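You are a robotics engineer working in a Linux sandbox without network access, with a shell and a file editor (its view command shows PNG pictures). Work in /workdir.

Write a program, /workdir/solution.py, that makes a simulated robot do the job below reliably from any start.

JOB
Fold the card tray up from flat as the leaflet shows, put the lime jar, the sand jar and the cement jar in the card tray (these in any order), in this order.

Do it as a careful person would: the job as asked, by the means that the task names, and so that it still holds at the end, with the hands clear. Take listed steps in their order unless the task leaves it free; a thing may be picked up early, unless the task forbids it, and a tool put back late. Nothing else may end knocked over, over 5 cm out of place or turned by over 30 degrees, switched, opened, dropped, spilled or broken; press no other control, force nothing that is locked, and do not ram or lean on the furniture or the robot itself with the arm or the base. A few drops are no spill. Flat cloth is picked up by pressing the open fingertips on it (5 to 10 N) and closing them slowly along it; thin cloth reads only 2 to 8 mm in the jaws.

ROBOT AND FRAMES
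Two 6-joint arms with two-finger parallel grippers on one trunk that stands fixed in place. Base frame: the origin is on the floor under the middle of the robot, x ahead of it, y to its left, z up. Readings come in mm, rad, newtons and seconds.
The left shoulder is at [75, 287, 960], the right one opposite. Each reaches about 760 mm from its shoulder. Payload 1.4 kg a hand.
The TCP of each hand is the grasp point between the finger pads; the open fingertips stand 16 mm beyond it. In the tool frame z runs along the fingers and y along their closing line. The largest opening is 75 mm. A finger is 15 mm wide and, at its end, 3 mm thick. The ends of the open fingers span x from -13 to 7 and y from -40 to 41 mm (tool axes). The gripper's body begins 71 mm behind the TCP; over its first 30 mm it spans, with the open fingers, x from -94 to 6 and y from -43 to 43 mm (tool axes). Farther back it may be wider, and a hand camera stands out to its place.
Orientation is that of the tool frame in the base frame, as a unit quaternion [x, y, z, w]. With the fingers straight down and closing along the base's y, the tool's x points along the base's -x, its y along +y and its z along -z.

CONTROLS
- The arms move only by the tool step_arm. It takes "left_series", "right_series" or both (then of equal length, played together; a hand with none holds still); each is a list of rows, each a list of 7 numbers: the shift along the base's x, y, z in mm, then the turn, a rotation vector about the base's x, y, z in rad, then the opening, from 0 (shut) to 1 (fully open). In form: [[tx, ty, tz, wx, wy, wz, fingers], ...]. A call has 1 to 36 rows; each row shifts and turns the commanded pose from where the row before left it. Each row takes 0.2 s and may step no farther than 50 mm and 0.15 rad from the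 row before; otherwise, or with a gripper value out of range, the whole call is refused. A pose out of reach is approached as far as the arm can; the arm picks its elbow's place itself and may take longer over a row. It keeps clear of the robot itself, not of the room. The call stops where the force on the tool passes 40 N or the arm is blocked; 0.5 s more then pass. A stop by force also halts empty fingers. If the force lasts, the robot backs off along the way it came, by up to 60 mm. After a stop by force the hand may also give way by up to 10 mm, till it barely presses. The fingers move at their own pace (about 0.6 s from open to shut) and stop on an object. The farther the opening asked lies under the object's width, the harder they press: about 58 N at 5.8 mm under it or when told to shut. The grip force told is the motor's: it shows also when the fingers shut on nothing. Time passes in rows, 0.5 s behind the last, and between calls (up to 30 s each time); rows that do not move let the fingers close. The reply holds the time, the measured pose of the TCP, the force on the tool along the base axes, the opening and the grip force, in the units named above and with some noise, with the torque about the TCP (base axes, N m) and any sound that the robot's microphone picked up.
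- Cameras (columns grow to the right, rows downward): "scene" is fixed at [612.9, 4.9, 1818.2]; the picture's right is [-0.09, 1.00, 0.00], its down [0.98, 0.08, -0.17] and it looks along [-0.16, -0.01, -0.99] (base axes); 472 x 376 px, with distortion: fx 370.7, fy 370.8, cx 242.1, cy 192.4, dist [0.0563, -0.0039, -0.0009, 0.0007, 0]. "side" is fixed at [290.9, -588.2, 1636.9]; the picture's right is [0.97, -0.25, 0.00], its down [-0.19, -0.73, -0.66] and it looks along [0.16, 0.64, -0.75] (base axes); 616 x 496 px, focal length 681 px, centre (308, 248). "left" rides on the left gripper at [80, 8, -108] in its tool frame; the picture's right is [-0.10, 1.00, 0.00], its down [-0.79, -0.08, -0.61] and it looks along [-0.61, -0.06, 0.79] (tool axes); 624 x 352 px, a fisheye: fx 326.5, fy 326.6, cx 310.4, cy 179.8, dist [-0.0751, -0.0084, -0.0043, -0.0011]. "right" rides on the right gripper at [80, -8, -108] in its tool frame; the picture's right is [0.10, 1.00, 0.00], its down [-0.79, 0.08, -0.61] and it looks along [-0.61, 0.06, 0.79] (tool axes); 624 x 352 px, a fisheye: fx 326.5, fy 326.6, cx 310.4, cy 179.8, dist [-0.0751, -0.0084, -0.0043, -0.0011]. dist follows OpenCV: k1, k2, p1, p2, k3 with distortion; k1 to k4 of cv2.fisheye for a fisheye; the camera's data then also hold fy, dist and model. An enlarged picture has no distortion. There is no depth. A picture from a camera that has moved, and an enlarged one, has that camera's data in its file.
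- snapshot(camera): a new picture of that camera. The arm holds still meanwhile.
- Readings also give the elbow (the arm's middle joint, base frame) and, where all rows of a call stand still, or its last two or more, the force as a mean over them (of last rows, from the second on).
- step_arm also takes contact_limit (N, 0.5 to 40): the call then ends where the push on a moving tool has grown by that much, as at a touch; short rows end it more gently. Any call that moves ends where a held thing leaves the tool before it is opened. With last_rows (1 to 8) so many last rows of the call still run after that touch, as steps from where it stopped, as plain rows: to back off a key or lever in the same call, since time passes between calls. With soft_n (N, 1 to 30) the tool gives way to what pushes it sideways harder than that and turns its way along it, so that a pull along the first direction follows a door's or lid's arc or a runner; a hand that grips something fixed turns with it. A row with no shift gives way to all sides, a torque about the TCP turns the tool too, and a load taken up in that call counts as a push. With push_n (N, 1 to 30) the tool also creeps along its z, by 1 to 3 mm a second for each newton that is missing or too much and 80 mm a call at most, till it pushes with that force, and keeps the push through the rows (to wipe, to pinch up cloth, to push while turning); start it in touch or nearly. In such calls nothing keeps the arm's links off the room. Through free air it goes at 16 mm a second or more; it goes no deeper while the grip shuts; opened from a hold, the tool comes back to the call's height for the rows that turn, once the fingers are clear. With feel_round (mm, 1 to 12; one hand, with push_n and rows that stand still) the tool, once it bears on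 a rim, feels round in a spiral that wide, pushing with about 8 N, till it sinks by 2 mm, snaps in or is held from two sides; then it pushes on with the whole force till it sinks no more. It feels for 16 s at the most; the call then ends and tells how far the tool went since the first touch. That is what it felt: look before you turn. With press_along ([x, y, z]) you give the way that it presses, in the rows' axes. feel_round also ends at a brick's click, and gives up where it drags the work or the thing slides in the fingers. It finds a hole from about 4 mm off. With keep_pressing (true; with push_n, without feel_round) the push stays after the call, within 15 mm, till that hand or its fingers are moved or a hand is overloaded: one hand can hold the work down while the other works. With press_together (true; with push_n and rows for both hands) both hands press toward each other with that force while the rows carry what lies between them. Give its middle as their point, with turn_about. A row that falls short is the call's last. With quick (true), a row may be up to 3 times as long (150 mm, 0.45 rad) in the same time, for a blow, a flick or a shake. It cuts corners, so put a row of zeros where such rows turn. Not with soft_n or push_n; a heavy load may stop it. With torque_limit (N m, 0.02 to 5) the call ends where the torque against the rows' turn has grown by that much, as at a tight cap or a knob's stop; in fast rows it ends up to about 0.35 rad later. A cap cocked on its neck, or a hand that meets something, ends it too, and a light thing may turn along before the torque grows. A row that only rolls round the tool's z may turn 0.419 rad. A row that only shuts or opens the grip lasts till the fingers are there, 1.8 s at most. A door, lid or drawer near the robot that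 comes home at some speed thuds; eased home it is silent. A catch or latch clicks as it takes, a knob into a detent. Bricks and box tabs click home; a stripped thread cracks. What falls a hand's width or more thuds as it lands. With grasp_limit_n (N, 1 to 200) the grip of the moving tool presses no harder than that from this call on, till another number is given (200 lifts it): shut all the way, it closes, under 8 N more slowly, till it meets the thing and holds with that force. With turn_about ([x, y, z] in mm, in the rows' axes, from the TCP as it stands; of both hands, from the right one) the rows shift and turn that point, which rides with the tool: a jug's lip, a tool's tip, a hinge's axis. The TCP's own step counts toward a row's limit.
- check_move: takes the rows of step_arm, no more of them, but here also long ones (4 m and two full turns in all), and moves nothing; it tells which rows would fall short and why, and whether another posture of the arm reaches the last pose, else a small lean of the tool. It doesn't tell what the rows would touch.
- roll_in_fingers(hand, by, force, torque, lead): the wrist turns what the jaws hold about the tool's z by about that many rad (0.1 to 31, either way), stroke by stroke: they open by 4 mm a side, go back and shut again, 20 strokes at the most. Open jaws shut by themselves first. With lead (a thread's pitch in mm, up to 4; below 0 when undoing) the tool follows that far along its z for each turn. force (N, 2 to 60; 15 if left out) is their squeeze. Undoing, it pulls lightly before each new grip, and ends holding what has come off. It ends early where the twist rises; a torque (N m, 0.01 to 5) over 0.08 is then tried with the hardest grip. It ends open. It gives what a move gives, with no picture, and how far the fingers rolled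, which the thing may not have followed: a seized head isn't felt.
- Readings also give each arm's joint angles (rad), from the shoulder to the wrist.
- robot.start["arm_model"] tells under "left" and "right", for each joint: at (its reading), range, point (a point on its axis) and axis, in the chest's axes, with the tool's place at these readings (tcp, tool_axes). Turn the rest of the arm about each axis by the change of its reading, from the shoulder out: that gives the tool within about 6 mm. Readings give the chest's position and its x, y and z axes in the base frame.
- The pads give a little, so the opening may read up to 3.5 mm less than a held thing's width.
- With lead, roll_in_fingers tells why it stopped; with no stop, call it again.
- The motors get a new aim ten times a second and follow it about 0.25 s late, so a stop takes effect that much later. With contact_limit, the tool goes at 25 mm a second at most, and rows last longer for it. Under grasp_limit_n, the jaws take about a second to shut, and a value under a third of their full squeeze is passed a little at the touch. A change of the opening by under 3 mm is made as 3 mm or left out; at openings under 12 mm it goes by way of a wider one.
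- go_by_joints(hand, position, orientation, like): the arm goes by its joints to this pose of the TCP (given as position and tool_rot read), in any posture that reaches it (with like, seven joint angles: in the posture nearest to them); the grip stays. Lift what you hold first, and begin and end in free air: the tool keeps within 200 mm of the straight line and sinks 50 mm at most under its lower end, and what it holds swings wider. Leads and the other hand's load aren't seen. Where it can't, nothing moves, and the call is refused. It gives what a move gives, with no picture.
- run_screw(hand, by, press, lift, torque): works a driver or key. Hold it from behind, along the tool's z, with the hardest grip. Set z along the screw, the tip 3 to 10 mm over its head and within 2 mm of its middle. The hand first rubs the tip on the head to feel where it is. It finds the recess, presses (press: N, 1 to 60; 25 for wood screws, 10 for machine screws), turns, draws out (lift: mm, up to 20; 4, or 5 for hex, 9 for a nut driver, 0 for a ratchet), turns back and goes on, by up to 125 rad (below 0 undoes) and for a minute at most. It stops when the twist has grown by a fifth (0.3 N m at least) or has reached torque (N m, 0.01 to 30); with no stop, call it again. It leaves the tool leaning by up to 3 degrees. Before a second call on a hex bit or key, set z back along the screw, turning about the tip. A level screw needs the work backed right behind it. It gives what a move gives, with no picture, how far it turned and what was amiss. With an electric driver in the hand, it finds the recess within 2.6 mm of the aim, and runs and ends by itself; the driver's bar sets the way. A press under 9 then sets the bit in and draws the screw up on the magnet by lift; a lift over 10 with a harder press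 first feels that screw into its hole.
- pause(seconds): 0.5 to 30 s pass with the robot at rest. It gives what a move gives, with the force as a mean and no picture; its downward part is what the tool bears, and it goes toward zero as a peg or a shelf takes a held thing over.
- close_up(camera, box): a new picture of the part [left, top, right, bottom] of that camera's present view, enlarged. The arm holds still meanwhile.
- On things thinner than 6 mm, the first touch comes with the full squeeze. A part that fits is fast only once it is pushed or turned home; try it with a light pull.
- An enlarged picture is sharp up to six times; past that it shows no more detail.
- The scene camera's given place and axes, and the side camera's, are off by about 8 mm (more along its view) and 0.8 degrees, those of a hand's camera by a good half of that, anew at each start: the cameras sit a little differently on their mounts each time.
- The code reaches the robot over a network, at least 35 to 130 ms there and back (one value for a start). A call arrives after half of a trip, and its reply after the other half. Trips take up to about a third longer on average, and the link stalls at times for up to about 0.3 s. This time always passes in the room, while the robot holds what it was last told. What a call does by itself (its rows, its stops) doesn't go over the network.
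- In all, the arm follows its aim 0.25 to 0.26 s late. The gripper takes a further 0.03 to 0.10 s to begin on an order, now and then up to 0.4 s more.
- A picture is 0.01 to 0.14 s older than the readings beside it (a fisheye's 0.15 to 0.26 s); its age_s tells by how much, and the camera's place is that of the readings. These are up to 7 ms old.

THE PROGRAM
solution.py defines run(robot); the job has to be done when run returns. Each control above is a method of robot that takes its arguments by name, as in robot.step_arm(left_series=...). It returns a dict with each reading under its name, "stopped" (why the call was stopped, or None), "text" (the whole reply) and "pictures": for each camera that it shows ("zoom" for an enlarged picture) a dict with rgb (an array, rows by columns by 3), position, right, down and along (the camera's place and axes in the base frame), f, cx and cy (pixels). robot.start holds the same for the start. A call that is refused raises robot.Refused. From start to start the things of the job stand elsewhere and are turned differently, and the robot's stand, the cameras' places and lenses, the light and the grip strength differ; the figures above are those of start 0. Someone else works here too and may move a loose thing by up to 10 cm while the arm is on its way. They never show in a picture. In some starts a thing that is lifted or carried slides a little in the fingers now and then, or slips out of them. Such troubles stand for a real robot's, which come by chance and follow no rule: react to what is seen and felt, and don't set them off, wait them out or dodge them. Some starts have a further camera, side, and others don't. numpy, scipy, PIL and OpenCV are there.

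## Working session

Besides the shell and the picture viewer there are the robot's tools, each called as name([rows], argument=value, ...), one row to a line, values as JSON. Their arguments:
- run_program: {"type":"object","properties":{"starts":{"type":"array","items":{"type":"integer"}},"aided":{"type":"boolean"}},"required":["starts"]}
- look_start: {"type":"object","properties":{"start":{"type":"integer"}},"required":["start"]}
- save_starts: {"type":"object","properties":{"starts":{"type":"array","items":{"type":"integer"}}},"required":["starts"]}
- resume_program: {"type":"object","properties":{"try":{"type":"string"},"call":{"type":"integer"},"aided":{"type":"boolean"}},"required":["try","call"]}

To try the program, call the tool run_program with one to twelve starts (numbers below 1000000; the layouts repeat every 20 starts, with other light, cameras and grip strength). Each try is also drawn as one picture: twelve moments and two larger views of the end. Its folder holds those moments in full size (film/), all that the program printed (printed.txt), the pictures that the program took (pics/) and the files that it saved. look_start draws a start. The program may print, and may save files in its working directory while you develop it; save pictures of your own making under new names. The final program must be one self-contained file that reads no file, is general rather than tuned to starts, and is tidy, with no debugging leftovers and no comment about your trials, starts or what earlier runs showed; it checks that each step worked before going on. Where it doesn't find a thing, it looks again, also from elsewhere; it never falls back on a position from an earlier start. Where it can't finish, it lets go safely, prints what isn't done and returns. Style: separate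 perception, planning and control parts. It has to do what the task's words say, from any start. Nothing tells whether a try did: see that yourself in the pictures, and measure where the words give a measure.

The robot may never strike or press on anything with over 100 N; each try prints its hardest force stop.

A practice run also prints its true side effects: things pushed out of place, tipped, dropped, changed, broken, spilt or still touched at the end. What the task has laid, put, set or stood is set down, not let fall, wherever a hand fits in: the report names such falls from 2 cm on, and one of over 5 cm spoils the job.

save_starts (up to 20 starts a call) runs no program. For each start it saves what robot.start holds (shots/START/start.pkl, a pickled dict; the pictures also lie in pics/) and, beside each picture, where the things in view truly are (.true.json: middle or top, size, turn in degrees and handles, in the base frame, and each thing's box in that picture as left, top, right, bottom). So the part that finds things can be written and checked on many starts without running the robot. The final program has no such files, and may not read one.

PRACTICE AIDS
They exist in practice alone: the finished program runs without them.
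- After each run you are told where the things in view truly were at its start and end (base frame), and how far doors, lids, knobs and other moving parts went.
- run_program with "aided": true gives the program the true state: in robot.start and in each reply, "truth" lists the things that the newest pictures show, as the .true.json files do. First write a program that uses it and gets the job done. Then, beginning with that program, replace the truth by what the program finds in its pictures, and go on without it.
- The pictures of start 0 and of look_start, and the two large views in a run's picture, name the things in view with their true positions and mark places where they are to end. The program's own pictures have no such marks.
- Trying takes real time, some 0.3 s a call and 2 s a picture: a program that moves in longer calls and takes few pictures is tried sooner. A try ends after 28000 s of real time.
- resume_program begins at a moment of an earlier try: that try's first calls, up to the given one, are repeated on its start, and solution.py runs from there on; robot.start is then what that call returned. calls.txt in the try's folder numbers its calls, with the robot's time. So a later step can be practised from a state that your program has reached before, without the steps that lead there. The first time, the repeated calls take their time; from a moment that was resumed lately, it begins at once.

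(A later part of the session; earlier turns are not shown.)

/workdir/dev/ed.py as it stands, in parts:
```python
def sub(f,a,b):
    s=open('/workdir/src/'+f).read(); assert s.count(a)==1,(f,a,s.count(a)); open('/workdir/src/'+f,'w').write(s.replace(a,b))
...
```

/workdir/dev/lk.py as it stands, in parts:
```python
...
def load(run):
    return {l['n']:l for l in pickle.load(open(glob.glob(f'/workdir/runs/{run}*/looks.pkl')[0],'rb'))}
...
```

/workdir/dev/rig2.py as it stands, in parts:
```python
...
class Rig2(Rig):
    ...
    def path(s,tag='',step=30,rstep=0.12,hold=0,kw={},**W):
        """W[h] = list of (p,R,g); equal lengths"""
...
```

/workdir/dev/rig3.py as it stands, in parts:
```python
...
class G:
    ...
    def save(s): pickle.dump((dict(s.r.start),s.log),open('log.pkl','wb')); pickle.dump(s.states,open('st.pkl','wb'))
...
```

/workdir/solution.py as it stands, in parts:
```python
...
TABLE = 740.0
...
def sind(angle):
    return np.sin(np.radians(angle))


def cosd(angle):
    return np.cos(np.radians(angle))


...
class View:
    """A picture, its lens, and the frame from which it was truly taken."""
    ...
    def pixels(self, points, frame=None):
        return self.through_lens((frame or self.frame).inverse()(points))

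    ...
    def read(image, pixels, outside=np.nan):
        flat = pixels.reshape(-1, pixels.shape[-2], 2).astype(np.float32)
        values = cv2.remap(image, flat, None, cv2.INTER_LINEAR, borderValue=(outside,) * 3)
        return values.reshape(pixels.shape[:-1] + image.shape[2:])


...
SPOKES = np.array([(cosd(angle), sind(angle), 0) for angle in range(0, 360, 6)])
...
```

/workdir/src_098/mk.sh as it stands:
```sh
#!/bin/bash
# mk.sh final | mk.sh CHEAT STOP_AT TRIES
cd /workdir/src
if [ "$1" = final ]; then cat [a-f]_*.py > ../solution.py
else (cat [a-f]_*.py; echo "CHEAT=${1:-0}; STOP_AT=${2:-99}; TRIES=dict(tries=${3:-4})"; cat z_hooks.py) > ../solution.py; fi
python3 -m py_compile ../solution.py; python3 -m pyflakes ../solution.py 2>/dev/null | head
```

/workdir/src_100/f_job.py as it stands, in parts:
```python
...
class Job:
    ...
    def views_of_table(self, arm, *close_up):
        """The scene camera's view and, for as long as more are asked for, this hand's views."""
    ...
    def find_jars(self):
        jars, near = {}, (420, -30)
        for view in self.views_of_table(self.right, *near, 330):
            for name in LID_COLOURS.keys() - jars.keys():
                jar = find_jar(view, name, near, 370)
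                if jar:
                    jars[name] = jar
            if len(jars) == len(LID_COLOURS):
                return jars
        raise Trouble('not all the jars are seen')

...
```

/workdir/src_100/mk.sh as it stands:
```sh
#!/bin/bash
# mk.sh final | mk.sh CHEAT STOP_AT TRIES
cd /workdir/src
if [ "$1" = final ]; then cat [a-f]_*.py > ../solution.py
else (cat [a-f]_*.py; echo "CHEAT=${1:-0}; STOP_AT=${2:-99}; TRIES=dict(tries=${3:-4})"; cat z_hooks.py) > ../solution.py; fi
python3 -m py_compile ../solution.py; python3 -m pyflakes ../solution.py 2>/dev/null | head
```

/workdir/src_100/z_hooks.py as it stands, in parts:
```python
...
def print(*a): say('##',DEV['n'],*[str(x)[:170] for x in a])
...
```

run_program(starts=[610,611,612,613,614,615,616,617,618,619])

```text
start 610: the program ran to its end; ended at 770 s after 465 calls; force stops 0; side effects: none; picture: runs/103_start610/film.png
truly, at the start (base frame, mm): card tray middle [315.0, 130.0, 741.0], turned -90.0 degrees; lime jar middle [517.0, -206.0, 777.0], turned 109.0 degrees; card tray inside top [319.0, 130.0, 743.0], turned -90.0 degrees; sand jar middle [439.0, -232.0, 777.0], turned 109.0 degrees; cement jar middle [362.0, -258.0, 777.0], turned 109.0 degrees; card tray front wall middle [219.0, 130.0, 741.0], turned to 0.0 degrees (shut 90.0, open 0.0); card tray back wall middle [411.0, 130.0, 741.0], turned to 0.0 degrees (shut 90.0, open 0.0); card tray right outer wall middle [315.0, -8.0, 741.0], turned to 0.0 degrees (shut 90.0, open 0.0); card tray right front ear middle [221.0, -5.0, 741.0], turned to 0.0 degrees (shut 90.0, open 0.0); card tray left outer wall middle [315.0, 268.0, 741.0], turned to 0.0 degrees (shut 90.0, open 0.0); card tray right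 back ear middle [409.0, -5.0, 741.0], turned to 0.0 degrees (shut 90.0, open 0.0); card tray right wall top middle [315.0, -40.0, 741.0], turned to 0.0 degrees (shut 90.0, open 0.0); card tray left front ear middle [221.0, 265.0, 741.0], turned to 0.0 degrees (shut 90.0, open 0.0); card tray left back ear middle [409.0, 265.0, 741.0], turned to 0.0 degrees (shut 90.0, open 0.0); card tray left wall top middle [315.0, 300.0, 741.0], turned to 0.0 degrees (shut 90.0, open 0.0); card tray right inner wall middle [315.0, -72.0, 741.0], turned to 0.0 degrees (shut 90.0, open 0.0)
truly, at the end (base frame, mm): card tray middle [393.0, 62.0, 741.0], turned -89.0 degrees; lime jar middle [385.0, 116.0, 776.0], turned 148.0 degrees; card tray inside top [397.0, 62.0, 743.0], turned -89.0 degrees; sand jar middle [410.0, 65.0, 776.0], turned 154.0 degrees; cement jar middle [387.0, 2.0, 776.0], turned 154.0 degrees; jar tray middle [439.0, -232.0, 745.0], turned 109.0 degrees; card tray left wall top middle [392.0, 167.0, 800.0], turned to 80.2 degrees (shut 90.0, open 0.0); card tray left front ear middle [356.0, 167.0, 769.0], turned to 89.6 degrees (shut 90.0, open 0.0); card tray left outer wall middle [392.0, 171.0, 771.0], turned to 89.6 degrees (shut 90.0, open 0.0); card tray left inner wall middle [392.0, 163.0, 772.0], turned to 99.0 degrees (shut 90.0, open 0.0); card tray left back ear middle [429.0, 167.0, 770.0], turned to 89.6 degrees (shut 90.0, open 0.0); card tray right wall top middle [394.0, -43.0, 800.0], turned to 84.0 degrees (shut 90.0, open 0.0); card tray leaflet middle [623.0, 267.0, 873.0], turned -82.0 degrees
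truly, parts that move: card tray front wall turns from 90 (shut) to 0 (open) degrees: 0 at the start, 0 to 127.4 on the way, 90.3 at the end; card tray back wall turns from 90 (shut) to 0 (open) degrees: 0 at the start, 0 to 153.8 on the way, 89.3 at the end; card tray right outer wall turns from 90 (shut) to 0 (open) degrees: 0 at the start, 0 to 91.6 on the way, 89.5 at the end; card tray right front ear turns from 90 (shut) to 0 (open) degrees: 0 at the start, 0 to 146.9 on the way, 89.6 at the end; card tray left outer wall turns from 90 (shut) to 0 (open) degrees: 0 at the start, 0 to 90.4 on the way, 89.6 at the end; card tray right back ear turns from 90 (shut) to 0 (open) degrees: 0 at the start, -47.1 to 144.1 on the way, 89.6 at the end; card tray right wall top turns from 90 (shut) to 0 (open) degrees: 0 at the start, -0.1 to 84.3 on the way, 84 at the end; card tray left front ear turns from 90 (shut) to 0 (open) degrees: 0 at the start, 0 to 158.3 on the way, 89.6 at the end
moving the lime jar: stopped in row 6 (right hand): the held thing left the tool; the commanded pose is now the measured one
The tray is folded and holds the three jars.

start 611: the program ran to its end; ended at 933 s after 569 calls; force stops 0; side effects: none; picture: runs/103_start611/film.png
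truly, at the start (base frame, mm): card tray middle [465.0, 130.0, 741.0], turned -90.0 degrees; lime jar middle [606.0, -122.0, 777.0], turned -166.0 degrees; card tray inside top [469.0, 130.0, 743.0], turned -90.0 degrees; sand jar middle [626.0, -201.0, 777.0], turned -166.0 degrees; cement jar middle [646.0, -280.0, 777.0], turned -166.0 degrees; card tray front wall middle [369.0, 130.0, 741.0], turned to 0.0 degrees (shut 90.0, open 0.0); card tray right front ear middle [371.0, -5.0, 741.0], turned to 0.0 degrees (shut 90.0, open 0.0); card tray left front ear middle [371.0, 265.0, 741.0], turned to 0.0 degrees (shut 90.0, open 0.0); card tray right inner wall middle [465.0, -72.0, 741.0], turned to 0.0 degrees (shut 90.0, open 0.0); card tray right wall top middle [465.0, -40.0, 741.0], turned to 0.0 degrees (shut 90.0, open 0.0); card tray right outer wall middle [465.0, -8.0, 741.0], turned to 0.0 degrees (shut 90.0, open 0.0); card tray left outer wall middle [465.0, 268.0, 741.0], turned to 0.0 degrees (shut 90.0, open 0.0); card tray left wall top middle [465.0, 300.0, 741.0], turned to 0.0 degrees (shut 90.0, open 0.0); card tray left inner wall middle [465.0, 332.0, 741.0], turned to 0.0 degrees (shut 90.0, open 0.0); card tray back wall middle [561.0, 130.0, 741.0], turned to 0.0 degrees (shut 90.0, open 0.0); card tray right back ear middle [559.0, -5.0, 741.0], turned to 0.0 degrees (shut 90.0, open 0.0)
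truly, at the end (base frame, mm): card tray middle [406.0, 56.0, 741.0], turned -89.0 degrees; lime jar middle [401.0, 108.0, 776.0], turned -121.0 degrees; card tray inside top [410.0, 56.0, 743.0], turned -89.0 degrees; sand jar middle [422.0, 50.0, 776.0], turned -121.0 degrees; cement jar middle [402.0, -9.0, 776.0], turned -76.0 degrees; card tray left wall top middle [405.0, 161.0, 800.0], turned to 82.1 degrees (shut 90.0, open 0.0); card tray left front ear middle [369.0, 161.0, 769.0], turned to 89.6 degrees (shut 90.0, open 0.0); card tray left outer wall middle [405.0, 164.0, 771.0], turned to 89.6 degrees (shut 90.0, open 0.0); card tray left inner wall middle [405.0, 157.0, 772.0], turned to 97.1 degrees (shut 90.0, open 0.0); card tray left back ear middle [442.0, 162.0, 770.0], turned to 89.6 degrees (shut 90.0, open 0.0); card tray right wall top middle [408.0, -49.0, 800.0], turned to 84.4 degrees (shut 90.0, open 0.0)
truly, parts that move: card tray front wall turns from 90 (shut) to 0 (open) degrees: 0 at the start, 0 to 120.1 on the way, 90.6 at the end; card tray right front ear turns from 90 (shut) to 0 (open) degrees: 0 at the start, 0 to 142.1 on the way, 89.6 at the end; card tray left front ear turns from 90 (shut) to 0 (open) degrees: 0 at the start, 0 to 155.4 on the way, 89.6 at the end; card tray right inner wall turns from 90 (shut) to 0 (open) degrees: 0 at the start, -0.1 to 98.5 on the way, 94.8 at the end; card tray right wall top turns from 90 (shut) to 0 (open) degrees: 0 at the start, -0.1 to 97.6 on the way, 84.4 at the end; card tray right outer wall turns from 90 (shut) to 0 (open) degrees: 0 at the start, 0 to 91.7 on the way, 89.5 at the end; card tray left outer wall turns from 90 (shut) to 0 (open) degrees: 0 at the start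, 0 to 90.4 on the way, 89.6 at the end; card tray left wall top turns from 90 (shut) to 0 (open) degrees: 0 at the start, -0.1 to 97.9 on the way, 82.1 at the end
The tray is folded and holds the three jars.

start 612: the program ran to its end; ended at 812 s after 497 calls; force stops 1, the hardest at 40 N; side effects: none; picture: runs/103_start612/film.png
truly, at the start (base frame, mm): card tray middle [415.0, 180.0, 741.0], turned -90.0 degrees; lime jar middle [579.0, -124.0, 777.0], turned 106.0 degrees; card tray inside top [419.0, 180.0, 743.0], turned -90.0 degrees; sand jar middle [500.0, -146.0, 777.0], turned 106.0 degrees; cement jar middle [421.0, -168.0, 777.0], turned 106.0 degrees; card tray front wall middle [319.0, 180.0, 741.0], turned to 0.0 degrees (shut 90.0, open 0.0); card tray right front ear middle [321.0, 45.0, 741.0], turned to 0.0 degrees (shut 90.0, open 0.0); card tray right outer wall middle [415.0, 42.0, 741.0], turned to 0.0 degrees (shut 90.0, open 0.0); card tray right wall top middle [415.0, 10.0, 741.0], turned to 0.0 degrees (shut 90.0, open 0.0); card tray right inner wall middle [415.0, -22.0, 741.0], turned to 0.0 degrees (shut 90.0, open 0.0); card tray left front ear middle [321.0, 315.0, 741.0], turned to 0.0 degrees (shut 90.0, open 0.0); card tray back wall middle [511.0, 180.0, 741.0], turned to 0.0 degrees (shut 90.0, open 0.0); card tray right back ear middle [509.0, 45.0, 741.0], turned to 0.0 degrees (shut 90.0, open 0.0); card tray left outer wall middle [415.0, 318.0, 741.0], turned to 0.0 degrees (shut 90.0, open 0.0); card tray left wall top middle [415.0, 350.0, 741.0], turned to 0.0 degrees (shut 90.0, open 0.0); card tray left back ear middle [509.0, 315.0, 741.0], turned to 0.0 degrees (shut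 90.0, open 0.0)
truly, at the end (base frame, mm): card tray middle [389.0, 61.0, 741.0], turned -91.0 degrees; lime jar middle [383.0, 3.0, 776.0], turned 142.0 degrees; sand jar middle [406.0, 63.0, 776.0], turned 150.0 degrees; cement jar middle [383.0, 116.0, 776.0], turned 150.0 degrees; card tray left wall top middle [392.0, 166.0, 800.0], turned to 82.8 degrees (shut 90.0, open 0.0); card tray left front ear middle [355.0, 166.0, 769.0], turned to 89.6 degrees (shut 90.0, open 0.0); card tray left outer wall middle [392.0, 169.0, 771.0], turned to 89.6 degrees (shut 90.0, open 0.0); card tray left inner wall middle [392.0, 162.0, 772.0], turned to 96.4 degrees (shut 90.0, open 0.0); card tray left back ear middle [429.0, 165.0, 770.0], turned to 89.6 degrees (shut 90.0, open 0.0); card tray right wall top middle [387.0, -45.0, 800.0], turned to 80.6 degrees (shut 90.0, open 0.0); jar tray middle [500.0, -146.0, 745.0], turned 106.0 degrees; card tray right front ear middle [351.0, -44.0, 769.0], turned to 89.6 degrees (shut 90.0, open 0.0); card tray right outer wall middle [387.0, -48.0, 771.0], turned to 89.6 degrees (shut 90.0, open 0.0)
truly, parts that move: card tray front wall turns from 90 (shut) to 0 (open) degrees: 0 at the start, 0 to 130.2 on the way, 90.5 at the end; card tray right front ear turns from 90 (shut) to 0 (open) degrees: 0 at the start, 0 to 147 on the way, 89.6 at the end; card tray right outer wall turns from 90 (shut) to 0 (open) degrees: 0 at the start, 0 to 91.3 on the way, 89.6 at the end; card tray right wall top turns from 90 (shut) to 0 (open) degrees: 0 at the start, 0 to 80.8 on the way, 80.6 at the end; card tray right inner wall turns from 90 (shut) to 0 (open) degrees: 0 at the start, -0.1 to 99.8 on the way, 98.6 at the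 end; card tray left front ear turns from 90 (shut) to 0 (open) degrees: 0 at the start, 0 to 152.4 on the way, 89.6 at the end; card tray back wall turns from 90 (shut) to 0 (open) degrees: 0 at the start, 0 to 154.3 on the way, 89.4 at the end; card tray right back ear turns from 90 (shut) to 0 (open) degrees: 0 at the start, -49 to 146.8 on the way, 89.6 at the end
raising a wall: stopped in row 3 (left hand): the force on the tool passed its limit at 40 N (the readings are from after the stop); the commanded pose is now the measured one
moving the lime jar: stopped in row 5 (right hand): the held thing left the tool; the commanded pose is now the measured one
The tray is folded and holds the three jars.

start 613: the program ran to its end; ended at 788 s after 463 calls; force stops 1, the hardest at 40 N; side effects: none; picture: runs/103_start613/film.png
truly, at the start (base frame, mm): card tray middle [415.0, 230.0, 741.0], turned -90.0 degrees; lime jar middle [426.0, -168.0, 777.0], turned -72.0 degrees; card tray inside top [419.0, 230.0, 743.0], turned -90.0 degrees; sand jar middle [504.0, -142.0, 777.0], turned -71.0 degrees; cement jar middle [582.0, -116.0, 777.0], turned -71.0 degrees; card tray front wall middle [319.0, 230.0, 741.0], turned to 0.0 degrees (shut 90.0, open 0.0); card tray right front ear middle [321.0, 95.0, 741.0], turned to 0.0 degrees (shut 90.0, open 0.0); card tray right outer wall middle [415.0, 92.0, 741.0], turned to 0.0 degrees (shut 90.0, open 0.0); card tray right wall top middle [415.0, 60.0, 741.0], turned to 0.0 degrees (shut 90.0, open 0.0); card tray right inner wall middle [415.0, 28.0, 741.0], turned to 0.0 degrees (shut 90.0, open 0.0); card tray back wall middle [511.0, 230.0, 741.0], turned to 0.0 degrees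 (shut 90.0, open 0.0); card tray right back ear middle [509.0, 95.0, 741.0], turned to 0.0 degrees (shut 90.0, open 0.0); card tray left front ear middle [321.0, 365.0, 741.0], turned to 0.0 degrees (shut 90.0, open 0.0); card tray left outer wall middle [415.0, 368.0, 741.0], turned to 0.0 degrees (shut 90.0, open 0.0); card tray left wall top middle [415.0, 400.0, 741.0], turned to 0.0 degrees (shut 90.0, open 0.0); card tray left back ear middle [509.0, 365.0, 741.0], turned to 0.0 degrees (shut 90.0, open 0.0)
truly, at the end (base frame, mm): card tray middle [386.0, 59.0, 741.0], turned -90.0 degrees; lime jar middle [383.0, 116.0, 776.0], turned -27.0 degrees; card tray inside top [390.0, 59.0, 743.0], turned -90.0 degrees; sand jar middle [406.0, 57.0, 776.0], turned -27.0 degrees; cement jar middle [383.0, 0.0, 776.0], turned -26.0 degrees; card tray left wall top middle [386.0, 164.0, 800.0], turned to 81.9 degrees (shut 90.0, open 0.0); card tray left front ear middle [349.0, 164.0, 769.0], turned to 89.6 degrees (shut 90.0, open 0.0); card tray left outer wall middle [386.0, 167.0, 771.0], turned to 89.6 degrees (shut 90.0, open 0.0); card tray left inner wall middle [386.0, 160.0, 772.0], turned to 97.3 degrees (shut 90.0, open 0.0); card tray left back ear middle [423.0, 164.0, 770.0], turned to 89.6 degrees (shut 90.0, open 0.0); card tray right wall top middle [387.0, -46.0, 800.0], turned to 82.6 degrees (shut 90.0, open 0.0); jar tray middle [504.0, -142.0, 745.0], turned -72.0 degrees; card tray right front ear middle [350.0, -46.0, 769.0], turned to 89.6 degrees (shut 90.0, open 0.0); card tray right outer wall middle [387.0, -50.0, 771.0], turned to 89.6 degrees (shut 90.0, open 0.0)
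truly, parts that move: card tray front wall turns from 90 (shut) to 0 (open) degrees: 0 at the start, 0 to 125.9 on the way, 90.5 at the end; card tray right front ear turns from 90 (shut) to 0 (open) degrees: 0 at the start, 0 to 147.6 on the way, 89.6 at the end; card tray right outer wall turns from 90 (shut) to 0 (open) degrees: 0 at the start, 0 to 91 on the way, 89.6 at the end; card tray right wall top turns from 90 (shut) to 0 (open) degrees: 0 at the start, -0.1 to 92.9 on the way, 82.6 at the end; card tray right inner wall turns from 90 (shut) to 0 (open) degrees: 0 at the start, 0 to 97.1 on the way, 96.7 at the end; card tray back wall turns from 90 (shut) to 0 (open) degrees: 0 at the start, 0 to 153 on the way, 89.4 at the end; card tray right back ear turns from 90 (shut) to 0 (open) degrees: 0 at the start, -44.1 to 146.9 on the way, 89.6 at the end; card tray left front ear turns from 90 (shut) to 0 (open) degrees: 0 at the start, 0 to 159.9 on the way, 89.6 at the end
The tray is folded and holds the three jars.

start 614: the program ran to its end; ended at 740 s after 450 calls; force stops 0; side effects: none; picture: runs/103_start614/film.png
truly, at the start (base frame, mm): card tray middle [401.0, 74.0, 741.0], turned -84.0 degrees; lime jar middle [339.0, -217.0, 777.0], turned -101.0 degrees; card tray inside top [405.0, 74.0, 743.0], turned -84.0 degrees; sand jar middle [419.0, -233.0, 777.0], turned -101.0 degrees; cement jar middle [500.0, -248.0, 777.0], turned -101.0 degrees; card tray front wall middle [306.0, 63.0, 741.0], turned to 0.0 degrees (shut 90.0, open 0.0); card tray left front ear middle [293.0, 197.0, 741.0], turned to 0.0 degrees (shut 90.0, open 0.0); card tray right front ear middle [322.0, -70.0, 741.0], turned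 to 0.0 degrees (shut 90.0, open 0.0); jar tray middle [419.0, -233.0, 745.0], turned -101.0 degrees; card tray left outer wall middle [387.0, 210.0, 741.0], turned to 0.0 degrees (shut 90.0, open 0.0); card tray right outer wall middle [416.0, -63.0, 741.0], turned to 0.0 degrees (shut 90.0, open 0.0); card tray left wall top middle [383.0, 242.0, 741.0], turned to 0.0 degrees (shut 90.0, open 0.0); card tray right wall top middle [419.0, -95.0, 741.0], turned to 0.0 degrees (shut 90.0, open 0.0); card tray right inner wall middle [423.0, -127.0, 741.0], turned to 0.0 degrees (shut 90.0, open 0.0); card tray back wall middle [496.0, 84.0, 741.0], turned to 0.0 degrees (shut 90.0, open 0.0); card tray left inner wall middle [380.0, 274.0, 741.0], turned to 0.0 degrees (shut 90.0, open 0.0)
truly, at the end (base frame, mm): card tray middle [390.0, 66.0, 741.0], turned -90.0 degrees; lime jar middle [385.0, 121.0, 776.0], turned -56.0 degrees; card tray inside top [394.0, 66.0, 743.0], turned -90.0 degrees; sand jar middle [407.0, 66.0, 776.0], turned -56.0 degrees; cement jar middle [385.0, 5.0, 776.0], turned -56.0 degrees; jar tray middle [419.0, -233.0, 745.0], turned -101.0 degrees; card tray left wall top middle [391.0, 171.0, 800.0], turned to 83.6 degrees (shut 90.0, open 0.0); card tray left front ear middle [354.0, 171.0, 769.0], turned to 89.6 degrees (shut 90.0, open 0.0); card tray left outer wall middle [391.0, 174.0, 771.0], turned to 89.5 degrees (shut 90.0, open 0.0); card tray left inner wall middle [391.0, 167.0, 772.0], turned to 95.6 degrees (shut 90.0, open 0.0); card tray left back ear middle [428.0, 171.0, 770.0], turned to 89.6 degrees (shut 90.0, open 0.0); card tray right wall top middle [389.0, -39.0, 800.0], turned to 81.7 degrees (shut 90.0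, open 0.0); card tray right front ear middle [353.0, -39.0, 769.0], turned to 89.6 degrees (shut 90.0, open 0.0)
truly, parts that move: card tray front wall turns from 90 (shut) to 0 (open) degrees: 0 at the start, 0 to 132.8 on the way, 90.4 at the end; card tray left front ear turns from 90 (shut) to 0 (open) degrees: 0 at the start, 0 to 153.6 on the way, 89.6 at the end; card tray right front ear turns from 90 (shut) to 0 (open) degrees: 0 at the start, 0 to 143.8 on the way, 89.6 at the end; card tray left outer wall turns from 90 (shut) to 0 (open) degrees: 0 at the start, 0 to 90.4 on the way, 89.5 at the end; card tray right outer wall turns from 90 (shut) to 0 (open) degrees: 0 at the start, 0 to 91.1 on the way, 89.6 at the end; card tray left wall top turns from 90 (shut) to 0 (open) degrees: 0 at the start, -0.1 to 95.8 on the way, 83.6 at the end; card tray right wall top turns from 90 (shut) to 0 (open) degrees: 0 at the start, -0.1 to 93.3 on the way, 81.7 at the end; card tray right inner wall turns from 90 (shut) to 0 (open) degrees: 0 at the start, 0 to 108.4 on the way, 97.5 at the end
The tray is folded and holds the three jars.

start 615: the program ran to its end; ended at 767 s after 448 calls; force stops 1, the hardest at 40 N; side effects: none; picture: runs/103_start615/film.png
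truly, at the start (base frame, mm): card tray middle [310.0, 75.0, 741.0], turned -86.0 degrees; lime jar middle [385.0, -271.0, 777.0], turned -69.0 degrees; card tray inside top [314.0, 76.0, 743.0], turned -86.0 degrees; sand jar middle [461.0, -242.0, 777.0], turned -69.0 degrees; cement jar middle [538.0, -212.0, 777.0], turned -69.0 degrees; card tray front wall middle [214.0, 69.0, 741.0], turned to 0.0 degrees (shut 90.0, open 0.0); card tray right front ear middle [225.0, -66.0, 741.0], turned to 0.0 degrees (shut 90.0, open 0.0); card tray right outer wall middle [319.0, -62.0, 741.0], turned to 0.0 degrees (shut 90.0, open 0.0); card tray back wall middle [405.0, 82.0, 741.0], turned to 0.0 degrees (shut 90.0, open 0.0); card tray right wall top middle [322.0, -94.0, 741.0], turned to 0.0 degrees (shut 90.0, open 0.0); card tray right back ear middle [413.0, -52.0, 741.0], turned to 0.0 degrees (shut 90.0, open 0.0); card tray left front ear middle [206.0, 203.0, 741.0], turned to 0.0 degrees (shut 90.0, open 0.0); card tray left outer wall middle [300.0, 213.0, 741.0], turned to 0.0 degrees (shut 90.0, open 0.0); card tray right inner wall middle [324.0, -126.0, 741.0], turned to 0.0 degrees (shut 90.0, open 0.0); card tray left wall top middle [298.0, 245.0, 741.0], turned to 0.0 degrees (shut 90.0, open 0.0); jar tray middle [461.0, -242.0, 745.0], turned -69.0 degrees
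truly, at the end (base frame, mm): card tray middle [388.0, 57.0, 741.0], turned -90.0 degrees; lime jar middle [381.0, 0.0, 776.0], turned -24.0 degrees; card tray inside top [392.0, 57.0, 743.0], turned -90.0 degrees; sand jar middle [380.0, 113.0, 776.0], turned -24.0 degrees; cement jar middle [403.0, 55.0, 776.0], turned -24.0 degrees; jar tray middle [461.0, -242.0, 745.0], turned -69.0 degrees; card tray left wall top middle [389.0, 162.0, 800.0], turned to 84.7 degrees (shut 90.0, open 0.0); card tray left front ear middle [352.0, 163.0, 769.0], turned to 89.6 degrees (shut 90.0, open 0.0); card tray left outer wall middle [389.0, 166.0, 771.0], turned to 89.5 degrees (shut 90.0, open 0.0); card tray left inner wall middle [389.0, 159.0, 772.0], turned to 94.5 degrees (shut 90.0, open 0.0); card tray left back ear middle [426.0, 162.0, 770.0], turned to 89.6 degrees (shut 90.0, open 0.0); card tray right wall top middle [388.0, -48.0, 800.0], turned to 82.3 degrees (shut 90.0, open 0.0); card tray right front ear middle [351.0, -48.0, 769.0], turned to 89.6 degrees (shut 90.0, open 0.0); card tray right outer wall middle [388.0, -51.0, 771.0], turned to 89.6 degrees (shut 90.0, open 0.0)
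truly, parts that move: card tray front wall turns from 90 (shut) to 0 (open) degrees: 0 at the start, 0 to 127.1 on the way, 90 at the end; card tray right front ear turns from 90 (shut) to 0 (open) degrees: 0 at the start, 0 to 144.5 on the way, 89.6 at the end; card tray right outer wall turns from 90 (shut) to 0 (open) degrees: 0 at the start, 0 to 91.1 on the way, 89.6 at the end; card tray back wall turns from 90 (shut) to 0 (open) degrees: 0 at the start, 0 to 153.7 on the way, 89.2 at the end; card tray right wall top turns from 90 (shut) to 0 (open) degrees: 0 at the start, -0.1 to 97.6 on the way, 82.3 at the end; card tray right back ear turns from 90 (shut) to 0 (open) degrees: 0 at the start, -46.8 to 145.2 on the way, 89.6 at the end; card tray left front ear turns from 90 (shut) to 0 (open) degrees: 0 at the start, 0 to 161.8 on the way, 89.6 at the end; card tray left outer wall turns from 90 (shut) to 0 (open) degrees: 0 at the start, 0 to 90.4 on the way, 89.5 at the end
raising a wall: stopped in row 3 (left hand): the force on the tool passed its limit at 40 N (the readings are from after the stop); the commanded pose is now the measured one
The tray is folded and holds the three jars.

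start 616: the program ran to its end; ended at 798 s after 460 calls; force stops 1, the hardest at 40 N; side effects: none; picture: runs/103_start616/film.png
truly, at the start (base frame, mm): card tray middle [415.0, 130.0, 741.0], turned -90.0 degrees; lime jar middle [417.0, -229.0, 777.0], turned -79.0 degrees; card tray inside top [419.0, 130.0, 743.0], turned -90.0 degrees; sand jar middle [498.0, -213.0, 777.0], turned -79.0 degrees; cement jar middle [579.0, -198.0, 777.0], turned -79.0 degrees; card tray front wall middle [319.0, 130.0, 741.0], turned to 0.0 degrees (shut 90.0, open 0.0); card tray right front ear middle [321.0, -5.0, 741.0], turned to 0.0 degrees (shut 90.0, open 0.0); card tray left front ear middle [321.0, 265.0, 741.0], turned to 0.0 degrees (shut 90.0, open 0.0); card tray right outer wall middle [415.0, -8.0, 741.0], turned to 0.0 degrees (shut 90.0, open 0.0); card tray left outer wall middle [415.0, 268.0, 741.0], turned to 0.0 degrees (shut 90.0, open 0.0); card tray right wall top middle [415.0, -40.0, 741.0], turned to 0.0 degrees (shut 90.0, open 0.0); card tray back wall middle [511.0, 130.0, 741.0], turned to 0.0 degrees (shut 90.0, open 0.0); card tray left wall top middle [415.0, 300.0, 741.0], turned to 0.0 degrees (shut 90.0, open 0.0); card tray right inner wall middle [415.0, -72.0, 741.0], turned to 0.0 degrees (shut 90.0, open 0.0); card tray right back ear middle [509.0, -5.0, 741.0], turned to 0.0 degrees (shut 90.0, open 0.0); card tray left inner wall middle [415.0, 332.0, 741.0], turned to 0.0 degrees (shut 90.0, open 0.0)
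truly, at the end (base frame, mm): card tray middle [388.0, 65.0, 741.0], turned -90.0 degrees; lime jar middle [382.0, 122.0, 776.0], turned -34.0 degrees; sand jar middle [403.0, 67.0, 776.0], turned -34.0 degrees; cement jar middle [381.0, 5.0, 776.0], turned -34.0 degrees; card tray left wall top middle [388.0, 170.0, 800.0], turned to 85.0 degrees (shut 90.0, open 0.0); card tray left front ear middle [352.0, 170.0, 769.0], turned to 89.6 degrees (shut 90.0, open 0.0); card tray left outer wall middle [388.0, 173.0, 771.0], turned to 89.5 degrees (shut 90.0, open 0.0); card tray left inner wall middle [388.0, 166.0, 772.0], turned to 94.2 degrees (shut 90.0, open 0.0); jar tray middle [498.0, -213.0, 745.0], turned -79.0 degrees; card tray left back ear middle [425.0, 170.0, 770.0], turned to 89.6 degrees (shut 90.0, open 0.0); card tray right wall top middle [388.0, -40.0, 800.0], turned to 88.2 degrees (shut 90.0, open 0.0); card tray right front ear middle [352.0, -40.0, 769.0], turned to 89.6 degrees (shut 90.0, open 0.0)
truly, parts that move: card tray front wall turns from 90 (shut) to 0 (open) degrees: 0 at the start, 0 to 133.8 on the way, 90.5 at the end; card tray right front ear turns from 90 (shut) to 0 (open) degrees: 0 at the start, -0.1 to 147.1 on the way, 89.6 at the end; card tray left front ear turns from 90 (shut) to 0 (open) degrees: 0 at the start, -0.1 to 159.4 on the way, 89.6 at the end; card tray right outer wall turns from 90 (shut) to 0 (open) degrees: 0 at the start, 0 to 91.2 on the way, 89.5 at the end; card tray left outer wall turns from 90 (shut) to 0 (open) degrees: 0 at the start, 0 to 90.5 on the way, 89.5 at the end; card tray right wall top turns from 90 (shut) to 0 (open) degrees: 0 at the start, 0 to 98.2 on the way, 88.2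 at the end; card tray back wall turns from 90 (shut) to 0 (open) degrees: 0 at the start, 0 to 153.2 on the way, 89.4 at the end; card tray left wall top turns from 90 (shut) to 0 (open) degrees: 0 at the start, -0.1 to 85.5 on the way, 85 at the end
raising a wall: stopped in row 22 (left hand): the force on the tool passed its limit at 40 N (the readings are from after the stop); the commanded pose is now the measured one
The tray is folded and holds the three jars.

start 617: the program ran to its end; ended at 748 s after 460 calls; force stops 1, the hardest at 40 N; side effects: none; picture: runs/103_start617/film.png
truly, at the start (base frame, mm): card tray middle [465.0, 180.0, 741.0], turned -90.0 degrees; lime jar middle [413.0, -186.0, 777.0], turned -76.0 degrees; card tray inside top [469.0, 180.0, 743.0], turned -90.0 degrees; sand jar middle [493.0, -166.0, 777.0], turned -76.0 degrees; cement jar middle [572.0, -145.0, 777.0], turned -76.0 degrees; card tray right front ear middle [371.0, 45.0, 741.0], turned to 0.0 degrees (shut 90.0, open 0.0); card tray front wall middle [369.0, 180.0, 741.0], turned to 0.0 degrees (shut 90.0, open 0.0); card tray right outer wall middle [465.0, 42.0, 741.0], turned to 0.0 degrees (shut 90.0, open 0.0); card tray right wall top middle [465.0, 10.0, 741.0], turned to 0.0 degrees (shut 90.0, open 0.0); card tray left front ear middle [371.0, 315.0, 741.0], turned to 0.0 degrees (shut 90.0, open 0.0); card tray right inner wall middle [465.0, -22.0, 741.0], turned to 0.0 degrees (shut 90.0, open 0.0); card tray left outer wall middle [465.0, 318.0, 741.0], turned to 0.0 degrees (shut 90.0, open 0.0); card tray right back ear middle [559.0, 45.0, 741.0], turned to 0.0 degrees (shut 90.0, open 0.0); card tray back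 wall middle [561.0, 180.0, 741.0], turned to 0.0 degrees (shut 90.0, open 0.0); card tray left wall top middle [465.0, 350.0, 741.0], turned to 0.0 degrees (shut 90.0, open 0.0); card tray left inner wall middle [465.0, 382.0, 741.0], turned to 0.0 degrees (shut 90.0, open 0.0)
truly, at the end (base frame, mm): card tray middle [408.0, 64.0, 741.0], turned -90.0 degrees; lime jar middle [426.0, 66.0, 776.0], turned -30.0 degrees; card tray inside top [412.0, 64.0, 743.0], turned -90.0 degrees; sand jar middle [402.0, 119.0, 776.0], turned -30.0 degrees; cement jar middle [404.0, 5.0, 776.0], turned -30.0 degrees; card tray left wall top middle [408.0, 169.0, 800.0], turned to 84.5 degrees (shut 90.0, open 0.0); card tray left front ear middle [371.0, 169.0, 769.0], turned to 89.6 degrees (shut 90.0, open 0.0); card tray left outer wall middle [408.0, 173.0, 771.0], turned to 89.5 degrees (shut 90.0, open 0.0); card tray left inner wall middle [408.0, 166.0, 772.0], turned to 94.8 degrees (shut 90.0, open 0.0); card tray left back ear middle [445.0, 169.0, 770.0], turned to 89.6 degrees (shut 90.0, open 0.0); jar tray middle [493.0, -166.0, 745.0], turned -76.0 degrees; card tray right wall top middle [407.0, -41.0, 800.0], turned to 81.3 degrees (shut 90.0, open 0.0)
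truly, parts that move: card tray right front ear turns from 90 (shut) to 0 (open) degrees: 0 at the start, 0 to 144.9 on the way, 89.6 at the end; card tray front wall turns from 90 (shut) to 0 (open) degrees: 0 at the start, 0 to 128.6 on the way, 90.2 at the end; card tray right outer wall turns from 90 (shut) to 0 (open) degrees: 0 at the start, 0 to 91.2 on the way, 89.6 at the end; card tray right wall top turns from 90 (shut) to 0 (open) degrees: 0 at the start, -0.3 to 98.1 on the way, 81.3 at the end; card tray left front ear turns from 90 (shut) to 0 (open) degrees: 0 at the start, 0 to 159.6 on the way, 89.6 at the end; card tray right inner wall turns from 90 (shut) to 0 (open) degrees: 0 at the start, -0.2 to 99.3 on the way, 97.9 at the end; card tray left outer wall turns from 90 (shut) to 0 (open) degrees: 0 at the start, 0 to 90.4 on the way, 89.5 at the end; card tray right back ear turns from 90 (shut) to 0 (open) degrees: 0 at the start, -41.4 to 141.5 on the way, 89.6 at the end
raising a wall: stopped in row 4 (left hand): the force on the tool passed its limit at 40 N (the readings are from after the stop); the commanded pose is now the measured one
The tray is folded and holds the three jars.

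start 618: the program ran to its end; ended at 749 s after 461 calls; force stops 1, the hardest at 40 N; side effects: none; picture: runs/103_start618/film.png
truly, at the start (base frame, mm): card tray middle [314.0, 124.0, 741.0], turned -87.0 degrees; lime jar middle [331.0, -201.0, 777.0], turned -89.0 degrees; card tray inside top [318.0, 124.0, 743.0], turned -87.0 degrees; sand jar middle [413.0, -200.0, 777.0], turned -89.0 degrees; cement jar middle [495.0, -199.0, 777.0], turned -89.0 degrees; card tray front wall middle [218.0, 119.0, 741.0], turned to 0.0 degrees (shut 90.0, open 0.0); card tray right front ear middle [227.0, -16.0, 741.0], turned to 0.0 degrees (shut 90.0, open 0.0); card tray right outer wall middle [322.0, -13.0, 741.0], turned to 0.0 degrees (shut 90.0, open 0.0); card tray right wall top middle [324.0, -45.0, 741.0], turned to 0.0 degrees (shut 90.0, open 0.0); card tray right inner wall middle [325.0, -77.0, 741.0], turned to 0.0 degrees (shut 90.0, open 0.0); card tray back wall middle [409.0, 130.0, 741.0], turned to 0.0 degrees (shut 90.0, open 0.0); card tray right back ear middle [416.0, -5.0, 741.0], turned to 0.0 degrees (shut 90.0, open 0.0); card tray left front ear middle [212.0, 253.0, 741.0], turned to 0.0 degrees (shut 90.0, open 0.0); card tray left outer wall middle [306.0, 261.0, 741.0], turned to 0.0 degrees (shut 90.0, open 0.0); card tray left wall top middle [304.0, 294.0, 741.0], turned to 0.0 degrees (shut 90.0, open 0.0); card tray left back ear middle [400.0, 264.0, 741.0], turned to 0.0 degrees (shut 90.0, open 0.0)
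truly, at the end (base frame, mm): card tray middle [390.0, 60.0, 741.0], turned -92.0 degrees; lime jar middle [408.0, 63.0, 776.0], turned -45.0 degrees; card tray inside top [394.0, 60.0, 743.0], turned -92.0 degrees; sand jar middle [385.0, 117.0, 776.0], turned -46.0 degrees; cement jar middle [384.0, 4.0, 776.0], turned -46.0 degrees; jar tray middle [413.0, -200.0, 745.0], turned -89.0 degrees; card tray left wall top middle [393.0, 165.0, 800.0], turned to 84.2 degrees (shut 90.0, open 0.0); card tray left front ear middle [357.0, 166.0, 769.0], turned to 89.6 degrees (shut 90.0, open 0.0); card tray left outer wall middle [393.0, 168.0, 771.0], turned to 89.5 degrees (shut 90.0, open 0.0); card tray left inner wall middle [393.0, 161.0, 772.0], turned to 95.1 degrees (shut 90.0, open 0.0); card tray left back ear middle [430.0, 164.0, 770.0], turned to 89.6 degrees (shut 90.0, open 0.0); card tray right wall top middle [387.0, -45.0, 800.0], turned to 82.7 degrees (shut 90.0, open 0.0); card tray right front ear middle [351.0, -44.0, 769.0], turned to 89.6 degrees (shut 90.0, open 0.0); card tray right outer wall middle [387.0, -49.0, 771.0], turned to 89.6 degrees (shut 90.0, open 0.0)
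truly, parts that move: card tray front wall turns from 90 (shut) to 0 (open) degrees: 0 at the start, 0 to 129.6 on the way, 90.3 at the end; card tray right front ear turns from 90 (shut) to 0 (open) degrees: 0 at the start, 0 to 147.4 on the way, 89.6 at the end; card tray right outer wall turns from 90 (shut) to 0 (open) degrees: 0 at the start, 0 to 91.4 on the way, 89.6 at the end; card tray right wall top turns from 90 (shut) to 0 (open) degrees: 0 at the start, 0 to 97.6 on the way, 82.7 at the end; card tray right inner wall turns from 90 (shut) to 0 (open) degrees: 0 at the start, 0 to 97.4 on the way, 96.6 at the end; card tray back wall turns from 90 (shut) to 0 (open) degrees: 0 at the start, 0 to 153.2 on the way, 89.4 at the end; card tray right back ear turns from 90 (shut) to 0 (open) degrees: 0 at the start, -44.9 to 145.4 on the way, 89.6 at the end; card tray left front ear turns from 90 (shut) to 0 (open) degrees: 0 at the start, 0 to 154 on the way, 89.6 at the end
raising a wall: stopped in row 5 (left hand): the force on the tool passed its limit at 40 N (the readings are from after the stop); the commanded pose is now the measured one
The tray is folded and holds the three jars.

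start 619: the program ran to its end; ended at 749 s after 456 calls; force stops 0; side effects: none; picture: runs/103_start619/film.png
truly, at the start (base frame, mm): card tray middle [281.0, 178.0, 741.0], turned -90.0 degrees; lime jar middle [556.0, -170.0, 777.0], turned 99.0 degrees; card tray inside top [285.0, 178.0, 743.0], turned -90.0 degrees; sand jar middle [475.0, -184.0, 777.0], turned 99.0 degrees; cement jar middle [394.0, -197.0, 777.0], turned 99.0 degrees; card tray right outer wall middle [280.0, 41.0, 741.0], turned to 0.0 degrees (shut 90.0, open 0.0); card tray right wall top middle [279.0, 8.0, 741.0], turned to 0.0 degrees (shut 90.0, open 0.0); card tray right front ear middle [185.0, 44.0, 741.0], turned to 0.0 degrees (shut 90.0, open 0.0); card tray right inner wall middle [279.0, -24.0, 741.0], turned to 0.0 degrees (shut 90.0, open 0.0); card tray front wall middle [185.0, 179.0, 741.0], turned to 0.0 degrees (shut 90.0, open 0.0); card tray right back ear middle [374.0, 43.0, 741.0], turned to 0.0 degrees (shut 90.0, open 0.0); card tray back wall middle [376.0, 177.0, 741.0], turned to 0.0 degrees (shut 90.0, open 0.0); card tray left outer wall middle [282.0, 316.0, 741.0], turned to 0.0 degrees (shut 90.0, open 0.0); card tray left front ear middle [187.0, 313.0, 741.0], turned to 0.0 degrees (shut 90.0, open 0.0); card tray left back ear middle [376.0, 312.0, 741.0], turned to 0.0 degrees (shut 90.0, open 0.0); card tray left wall top middle [282.0, 348.0, 741.0], turned to 0.0 degrees (shut 90.0, open 0.0)
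truly, at the end (base frame, mm): card tray middle [385.0, 59.0, 741.0], turned -91.0 degrees; lime jar middle [373.0, -2.0, 776.0], turned 144.0 degrees; sand jar middle [399.0, 59.0, 776.0], turned 145.0 degrees; cement jar middle [377.0, 113.0, 776.0], turned 144.0 degrees; card tray left wall top middle [387.0, 164.0, 800.0], turned to 84.3 degrees (shut 90.0, open 0.0); card tray left front ear middle [350.0, 165.0, 769.0], turned to 89.6 degrees (shut 90.0, open 0.0); card tray left outer wall middle [387.0, 168.0, 771.0], turned to 89.5 degrees (shut 90.0, open 0.0); card tray left inner wall middle [387.0, 161.0, 772.0], turned to 95.0 degrees (shut 90.0, open 0.0); jar tray middle [475.0, -184.0, 745.0], turned 99.0 degrees; card tray left back ear middle [424.0, 164.0, 770.0], turned to 89.6 degrees (shut 90.0, open 0.0); card tray right wall top middle [384.0, -46.0, 800.0], turned to 81.5 degrees (shut 90.0, open 0.0)
truly, parts that move: card tray right outer wall turns from 90 (shut) to 0 (open) degrees: 0 at the start, 0 to 91.3 on the way, 89.6 at the end; card tray right wall top turns from 90 (shut) to 0 (open) degrees: 0 at the start, -0.1 to 81.8 on the way, 81.5 at the end; card tray right front ear turns from 90 (shut) to 0 (open) degrees: 0 at the start, 0 to 146.2 on the way, 89.6 at the end; card tray right inner wall turns from 90 (shut) to 0 (open) degrees: 0 at the start, -0.3 to 109.4 on the way, 97.7 at the end; card tray front wall turns from 90 (shut) to 0 (open) degrees: 0 at the start, 0 to 126.4 on the way, 90.2 at the end; card tray right back ear turns from 90 (shut) to 0 (open) degrees: 0 at the start, -46.4 to 145.7 on the way, 89.6 at the end; card tray back wall turns from 90 (shut) to 0 (open) degrees: 0 at the start, 0 to 153.6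 on the way, 89.4 at the end; card tray left outer wall turns from 90 (shut) to 0 (open) degrees: 0 at the start, -0.2 to 90.4 on the way, 89.5 at the end
The tray is folded and holds the three jars.
```

```bash
cd /workdir; python3 - <<'E'
from PIL import Image
import glob
W=Image.new('RGB',(1500,400))
for i,s in enumerate((610,611,612)):
    f=sorted(glob.glob(f'runs/103_start{s}/film/*.png'))[-1]; m=Image.open(f).convert('RGB'); m.thumbnail((500,400)); W.paste(m,(i*500,0))
W.save('dev/tmp2.png')
E
ls runs/103_start611/pics | grep png | sed 's/.png//' | tr '\n' ' '; echo; cmp solution.py runs/103_start610/solution.py && echo same; grep -n -E "open\(|pickle|truth|DEV|CHEAT|start [0-9]|trial|TODO" solution.py; grep -n "print(" solution.py; grep -c "" solution.py; cp solution.py dev/solution_103.py
```

```text
000_left 000_right 000_scene 000_side 007_scene 008_zoom 011_left 015_left 018_left 022_left 025_left 030_left 034_left 038_left 043_left 046_left 050_left 054_left 060_zoom 065_right 069_right 072_right 076_right 079_right 084_right 088_right 091_right 095_right 100_right 105_right 109_right 113_zoom 118_zoom 119_zoom 125_right 133_right 140_right 147_right 151_scene 156_left 167_left 181_left 195_left 210_left 224_left 238_left 255_left 258_left 270_left 282_left 296_left 309_left 325_left 328_left 338_right 347_right 356_right 368_right 399_right 409_left 417_left 426_left 438_left 460_zoom 461_zoom 464_right 470_right 476_right 483_right 490_right 494_right 500_left 515_zoom 516_zoom 519_right 525_right 531_right 538_right 545_right 548_right 554_left 570_zoom 571_zoom 574_right 581_right 588_right 593_right 601_right 605_right 611_left 624_zoom 625_zoom 
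same
1322:                print(f'{title}: {trouble}')
1552:                print(f'raising a wall: {trouble}')
1707:                print(f'moving the {name} jar: {trouble}')
1780:            print('Not done:', '; '.join(title for title, *_ in steps[number:]))
1782:    print('The tray is folded and holds the three jars.')
1782
```

View /workdir/dev/tmp2.png

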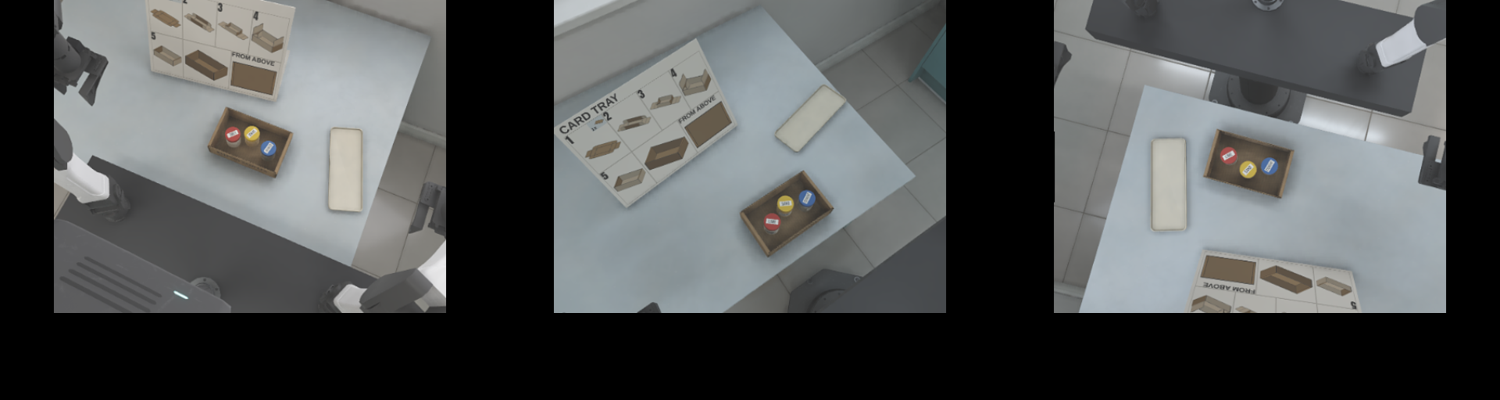

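```bash
cd /workdir; python3 - <<'E'
from PIL import Image
W=Image.new('RGB',(1400,440))
a=Image.open('runs/103_start611/pics/119_zoom.png').convert('RGB'); print(a.size); a.thumbnail((700,440)); W.paste(a,(0,0))
W.paste(Image.open('runs/103_start611/pics/147_right.png').convert('RGB'),(700,0))
W.save('dev/tmp2.png')
E
cat runs/103_start611/pics/119_zoom.json | tr -d ' \n' | cut -c1-500
```

```text
(472, 376)
{"position":[241.3,257.3,1716.8],"right":[-0.5624,-0.8268,0.0],"down":[-0.7586,0.516,-0.3979],"along":[0.329,-0.2238,-0.9174],"f":596.8,"cx":156.2,"cy":112.1,"age_s":0.1}
```

View /workdir/dev/tmp2.png

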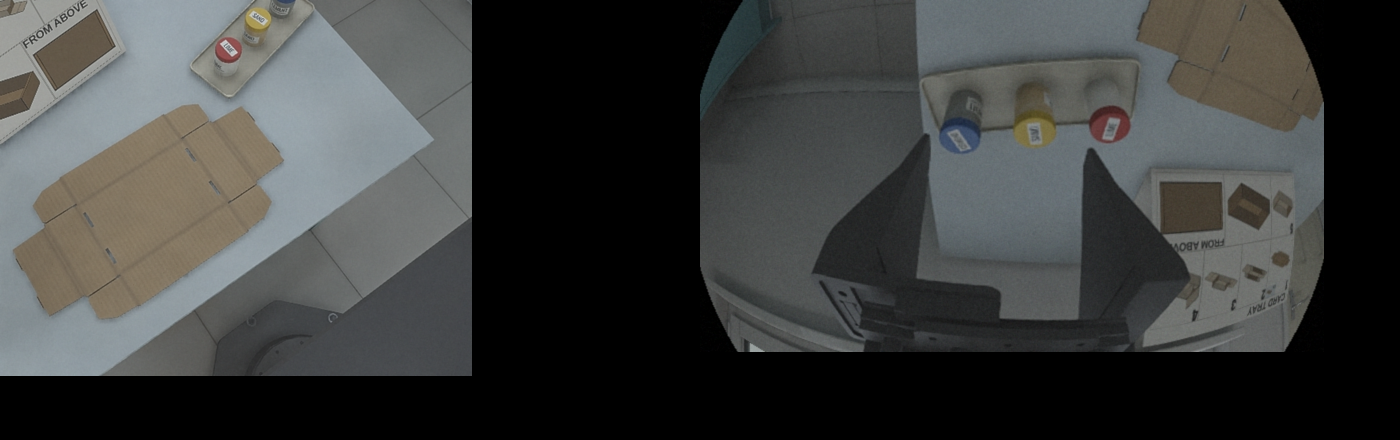

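```bash
cd /workdir; cat > dev/box.py <<'E'
import pickle,sys,numpy as np,glob
sys.path.insert(0,'/workdir')
from solution import *
jars=[(646,-280),(650,-186),(637,-199),(248,-192),(385,-271),(463,-250),(278,-105),(385,190),(360,190),(420,190)]
views=[View(pickle.load(open(f,'rb'))['pictures']['scene']) for f in sorted(glob.glob('shots/1*/start.pkl'))]
for (x,y,span) in ((420,-30,330),(450,-60,340),(455,-65,345)):
    M=[];Wh=[]
    for v in views:
        ring=[(x+span*cosd(a),y+span*sind(a),TABLE+30) for a in range(0,360,30)]
        p=np.clip(v.pixels(ring),0,v.grey.shape[::-1]); lo,hi=p.min(0),p.max(0)
        lids=[v.pixels(np.array((*j,810))+24*SPOKES) for j in jars]
        M.append([min((l-lo).min(),(hi-l).min()) for l in lids]); Wh.append([min(l.min(),(v.grey.shape[::-1]-l).min()) for l in lids])
    M=np.array(M); print((x,y,span),len(M),'cut off:',(M<0).sum(0),'least margin px',np.round(M.min(0)))
print('cut off in the whole picture',(np.array(Wh)<0).sum(0))
E
python3 dev/box.py
```

```text
(420, -30, 330) 111 cut off: [86  7  6  2  5  2  0  0  0  0] least margin px [-66. -12. -19. -12. -58. -46.  30.  23.  19.  22.]
(450, -60, 340) 111 cut off: [28  2  2  2  5  2  0  0  0  0] least margin px [-66. -12. -19. -12. -58. -46.  32.  13.   9.  17.]
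(455, -65, 345) 111 cut off: [11  2  2  2  5  2  0  0  0  0] least margin px [-66. -12. -19. -12. -58. -46.  33.  12.   8.  17.]
cut off in the whole picture [7 2 2 2 5 2 0 0 0 0]
```

```bash
cd /workdir; python3 - <<'E'
exec(open('dev/ed.py').read())
sub('f_job.py','jars, near = {}, (420, -30)','jars, near = {}, (455, -65)')
sub('f_job.py','self.views_of_table(self.right, *near, 330)','self.views_of_table(self.right, *near, 345)')
E
bash src/mk.sh final; diff solution.py dev/solution_103.py; cp -r src src_104
```

```text
1438,1439c1438,1439
<         jars, near = {}, (455, -65)
<         for view in self.views_of_table(self.right, *near, 345):
---
>         jars, near = {}, (420, -30)
>         for view in self.views_of_table(self.right, *near, 330):
```

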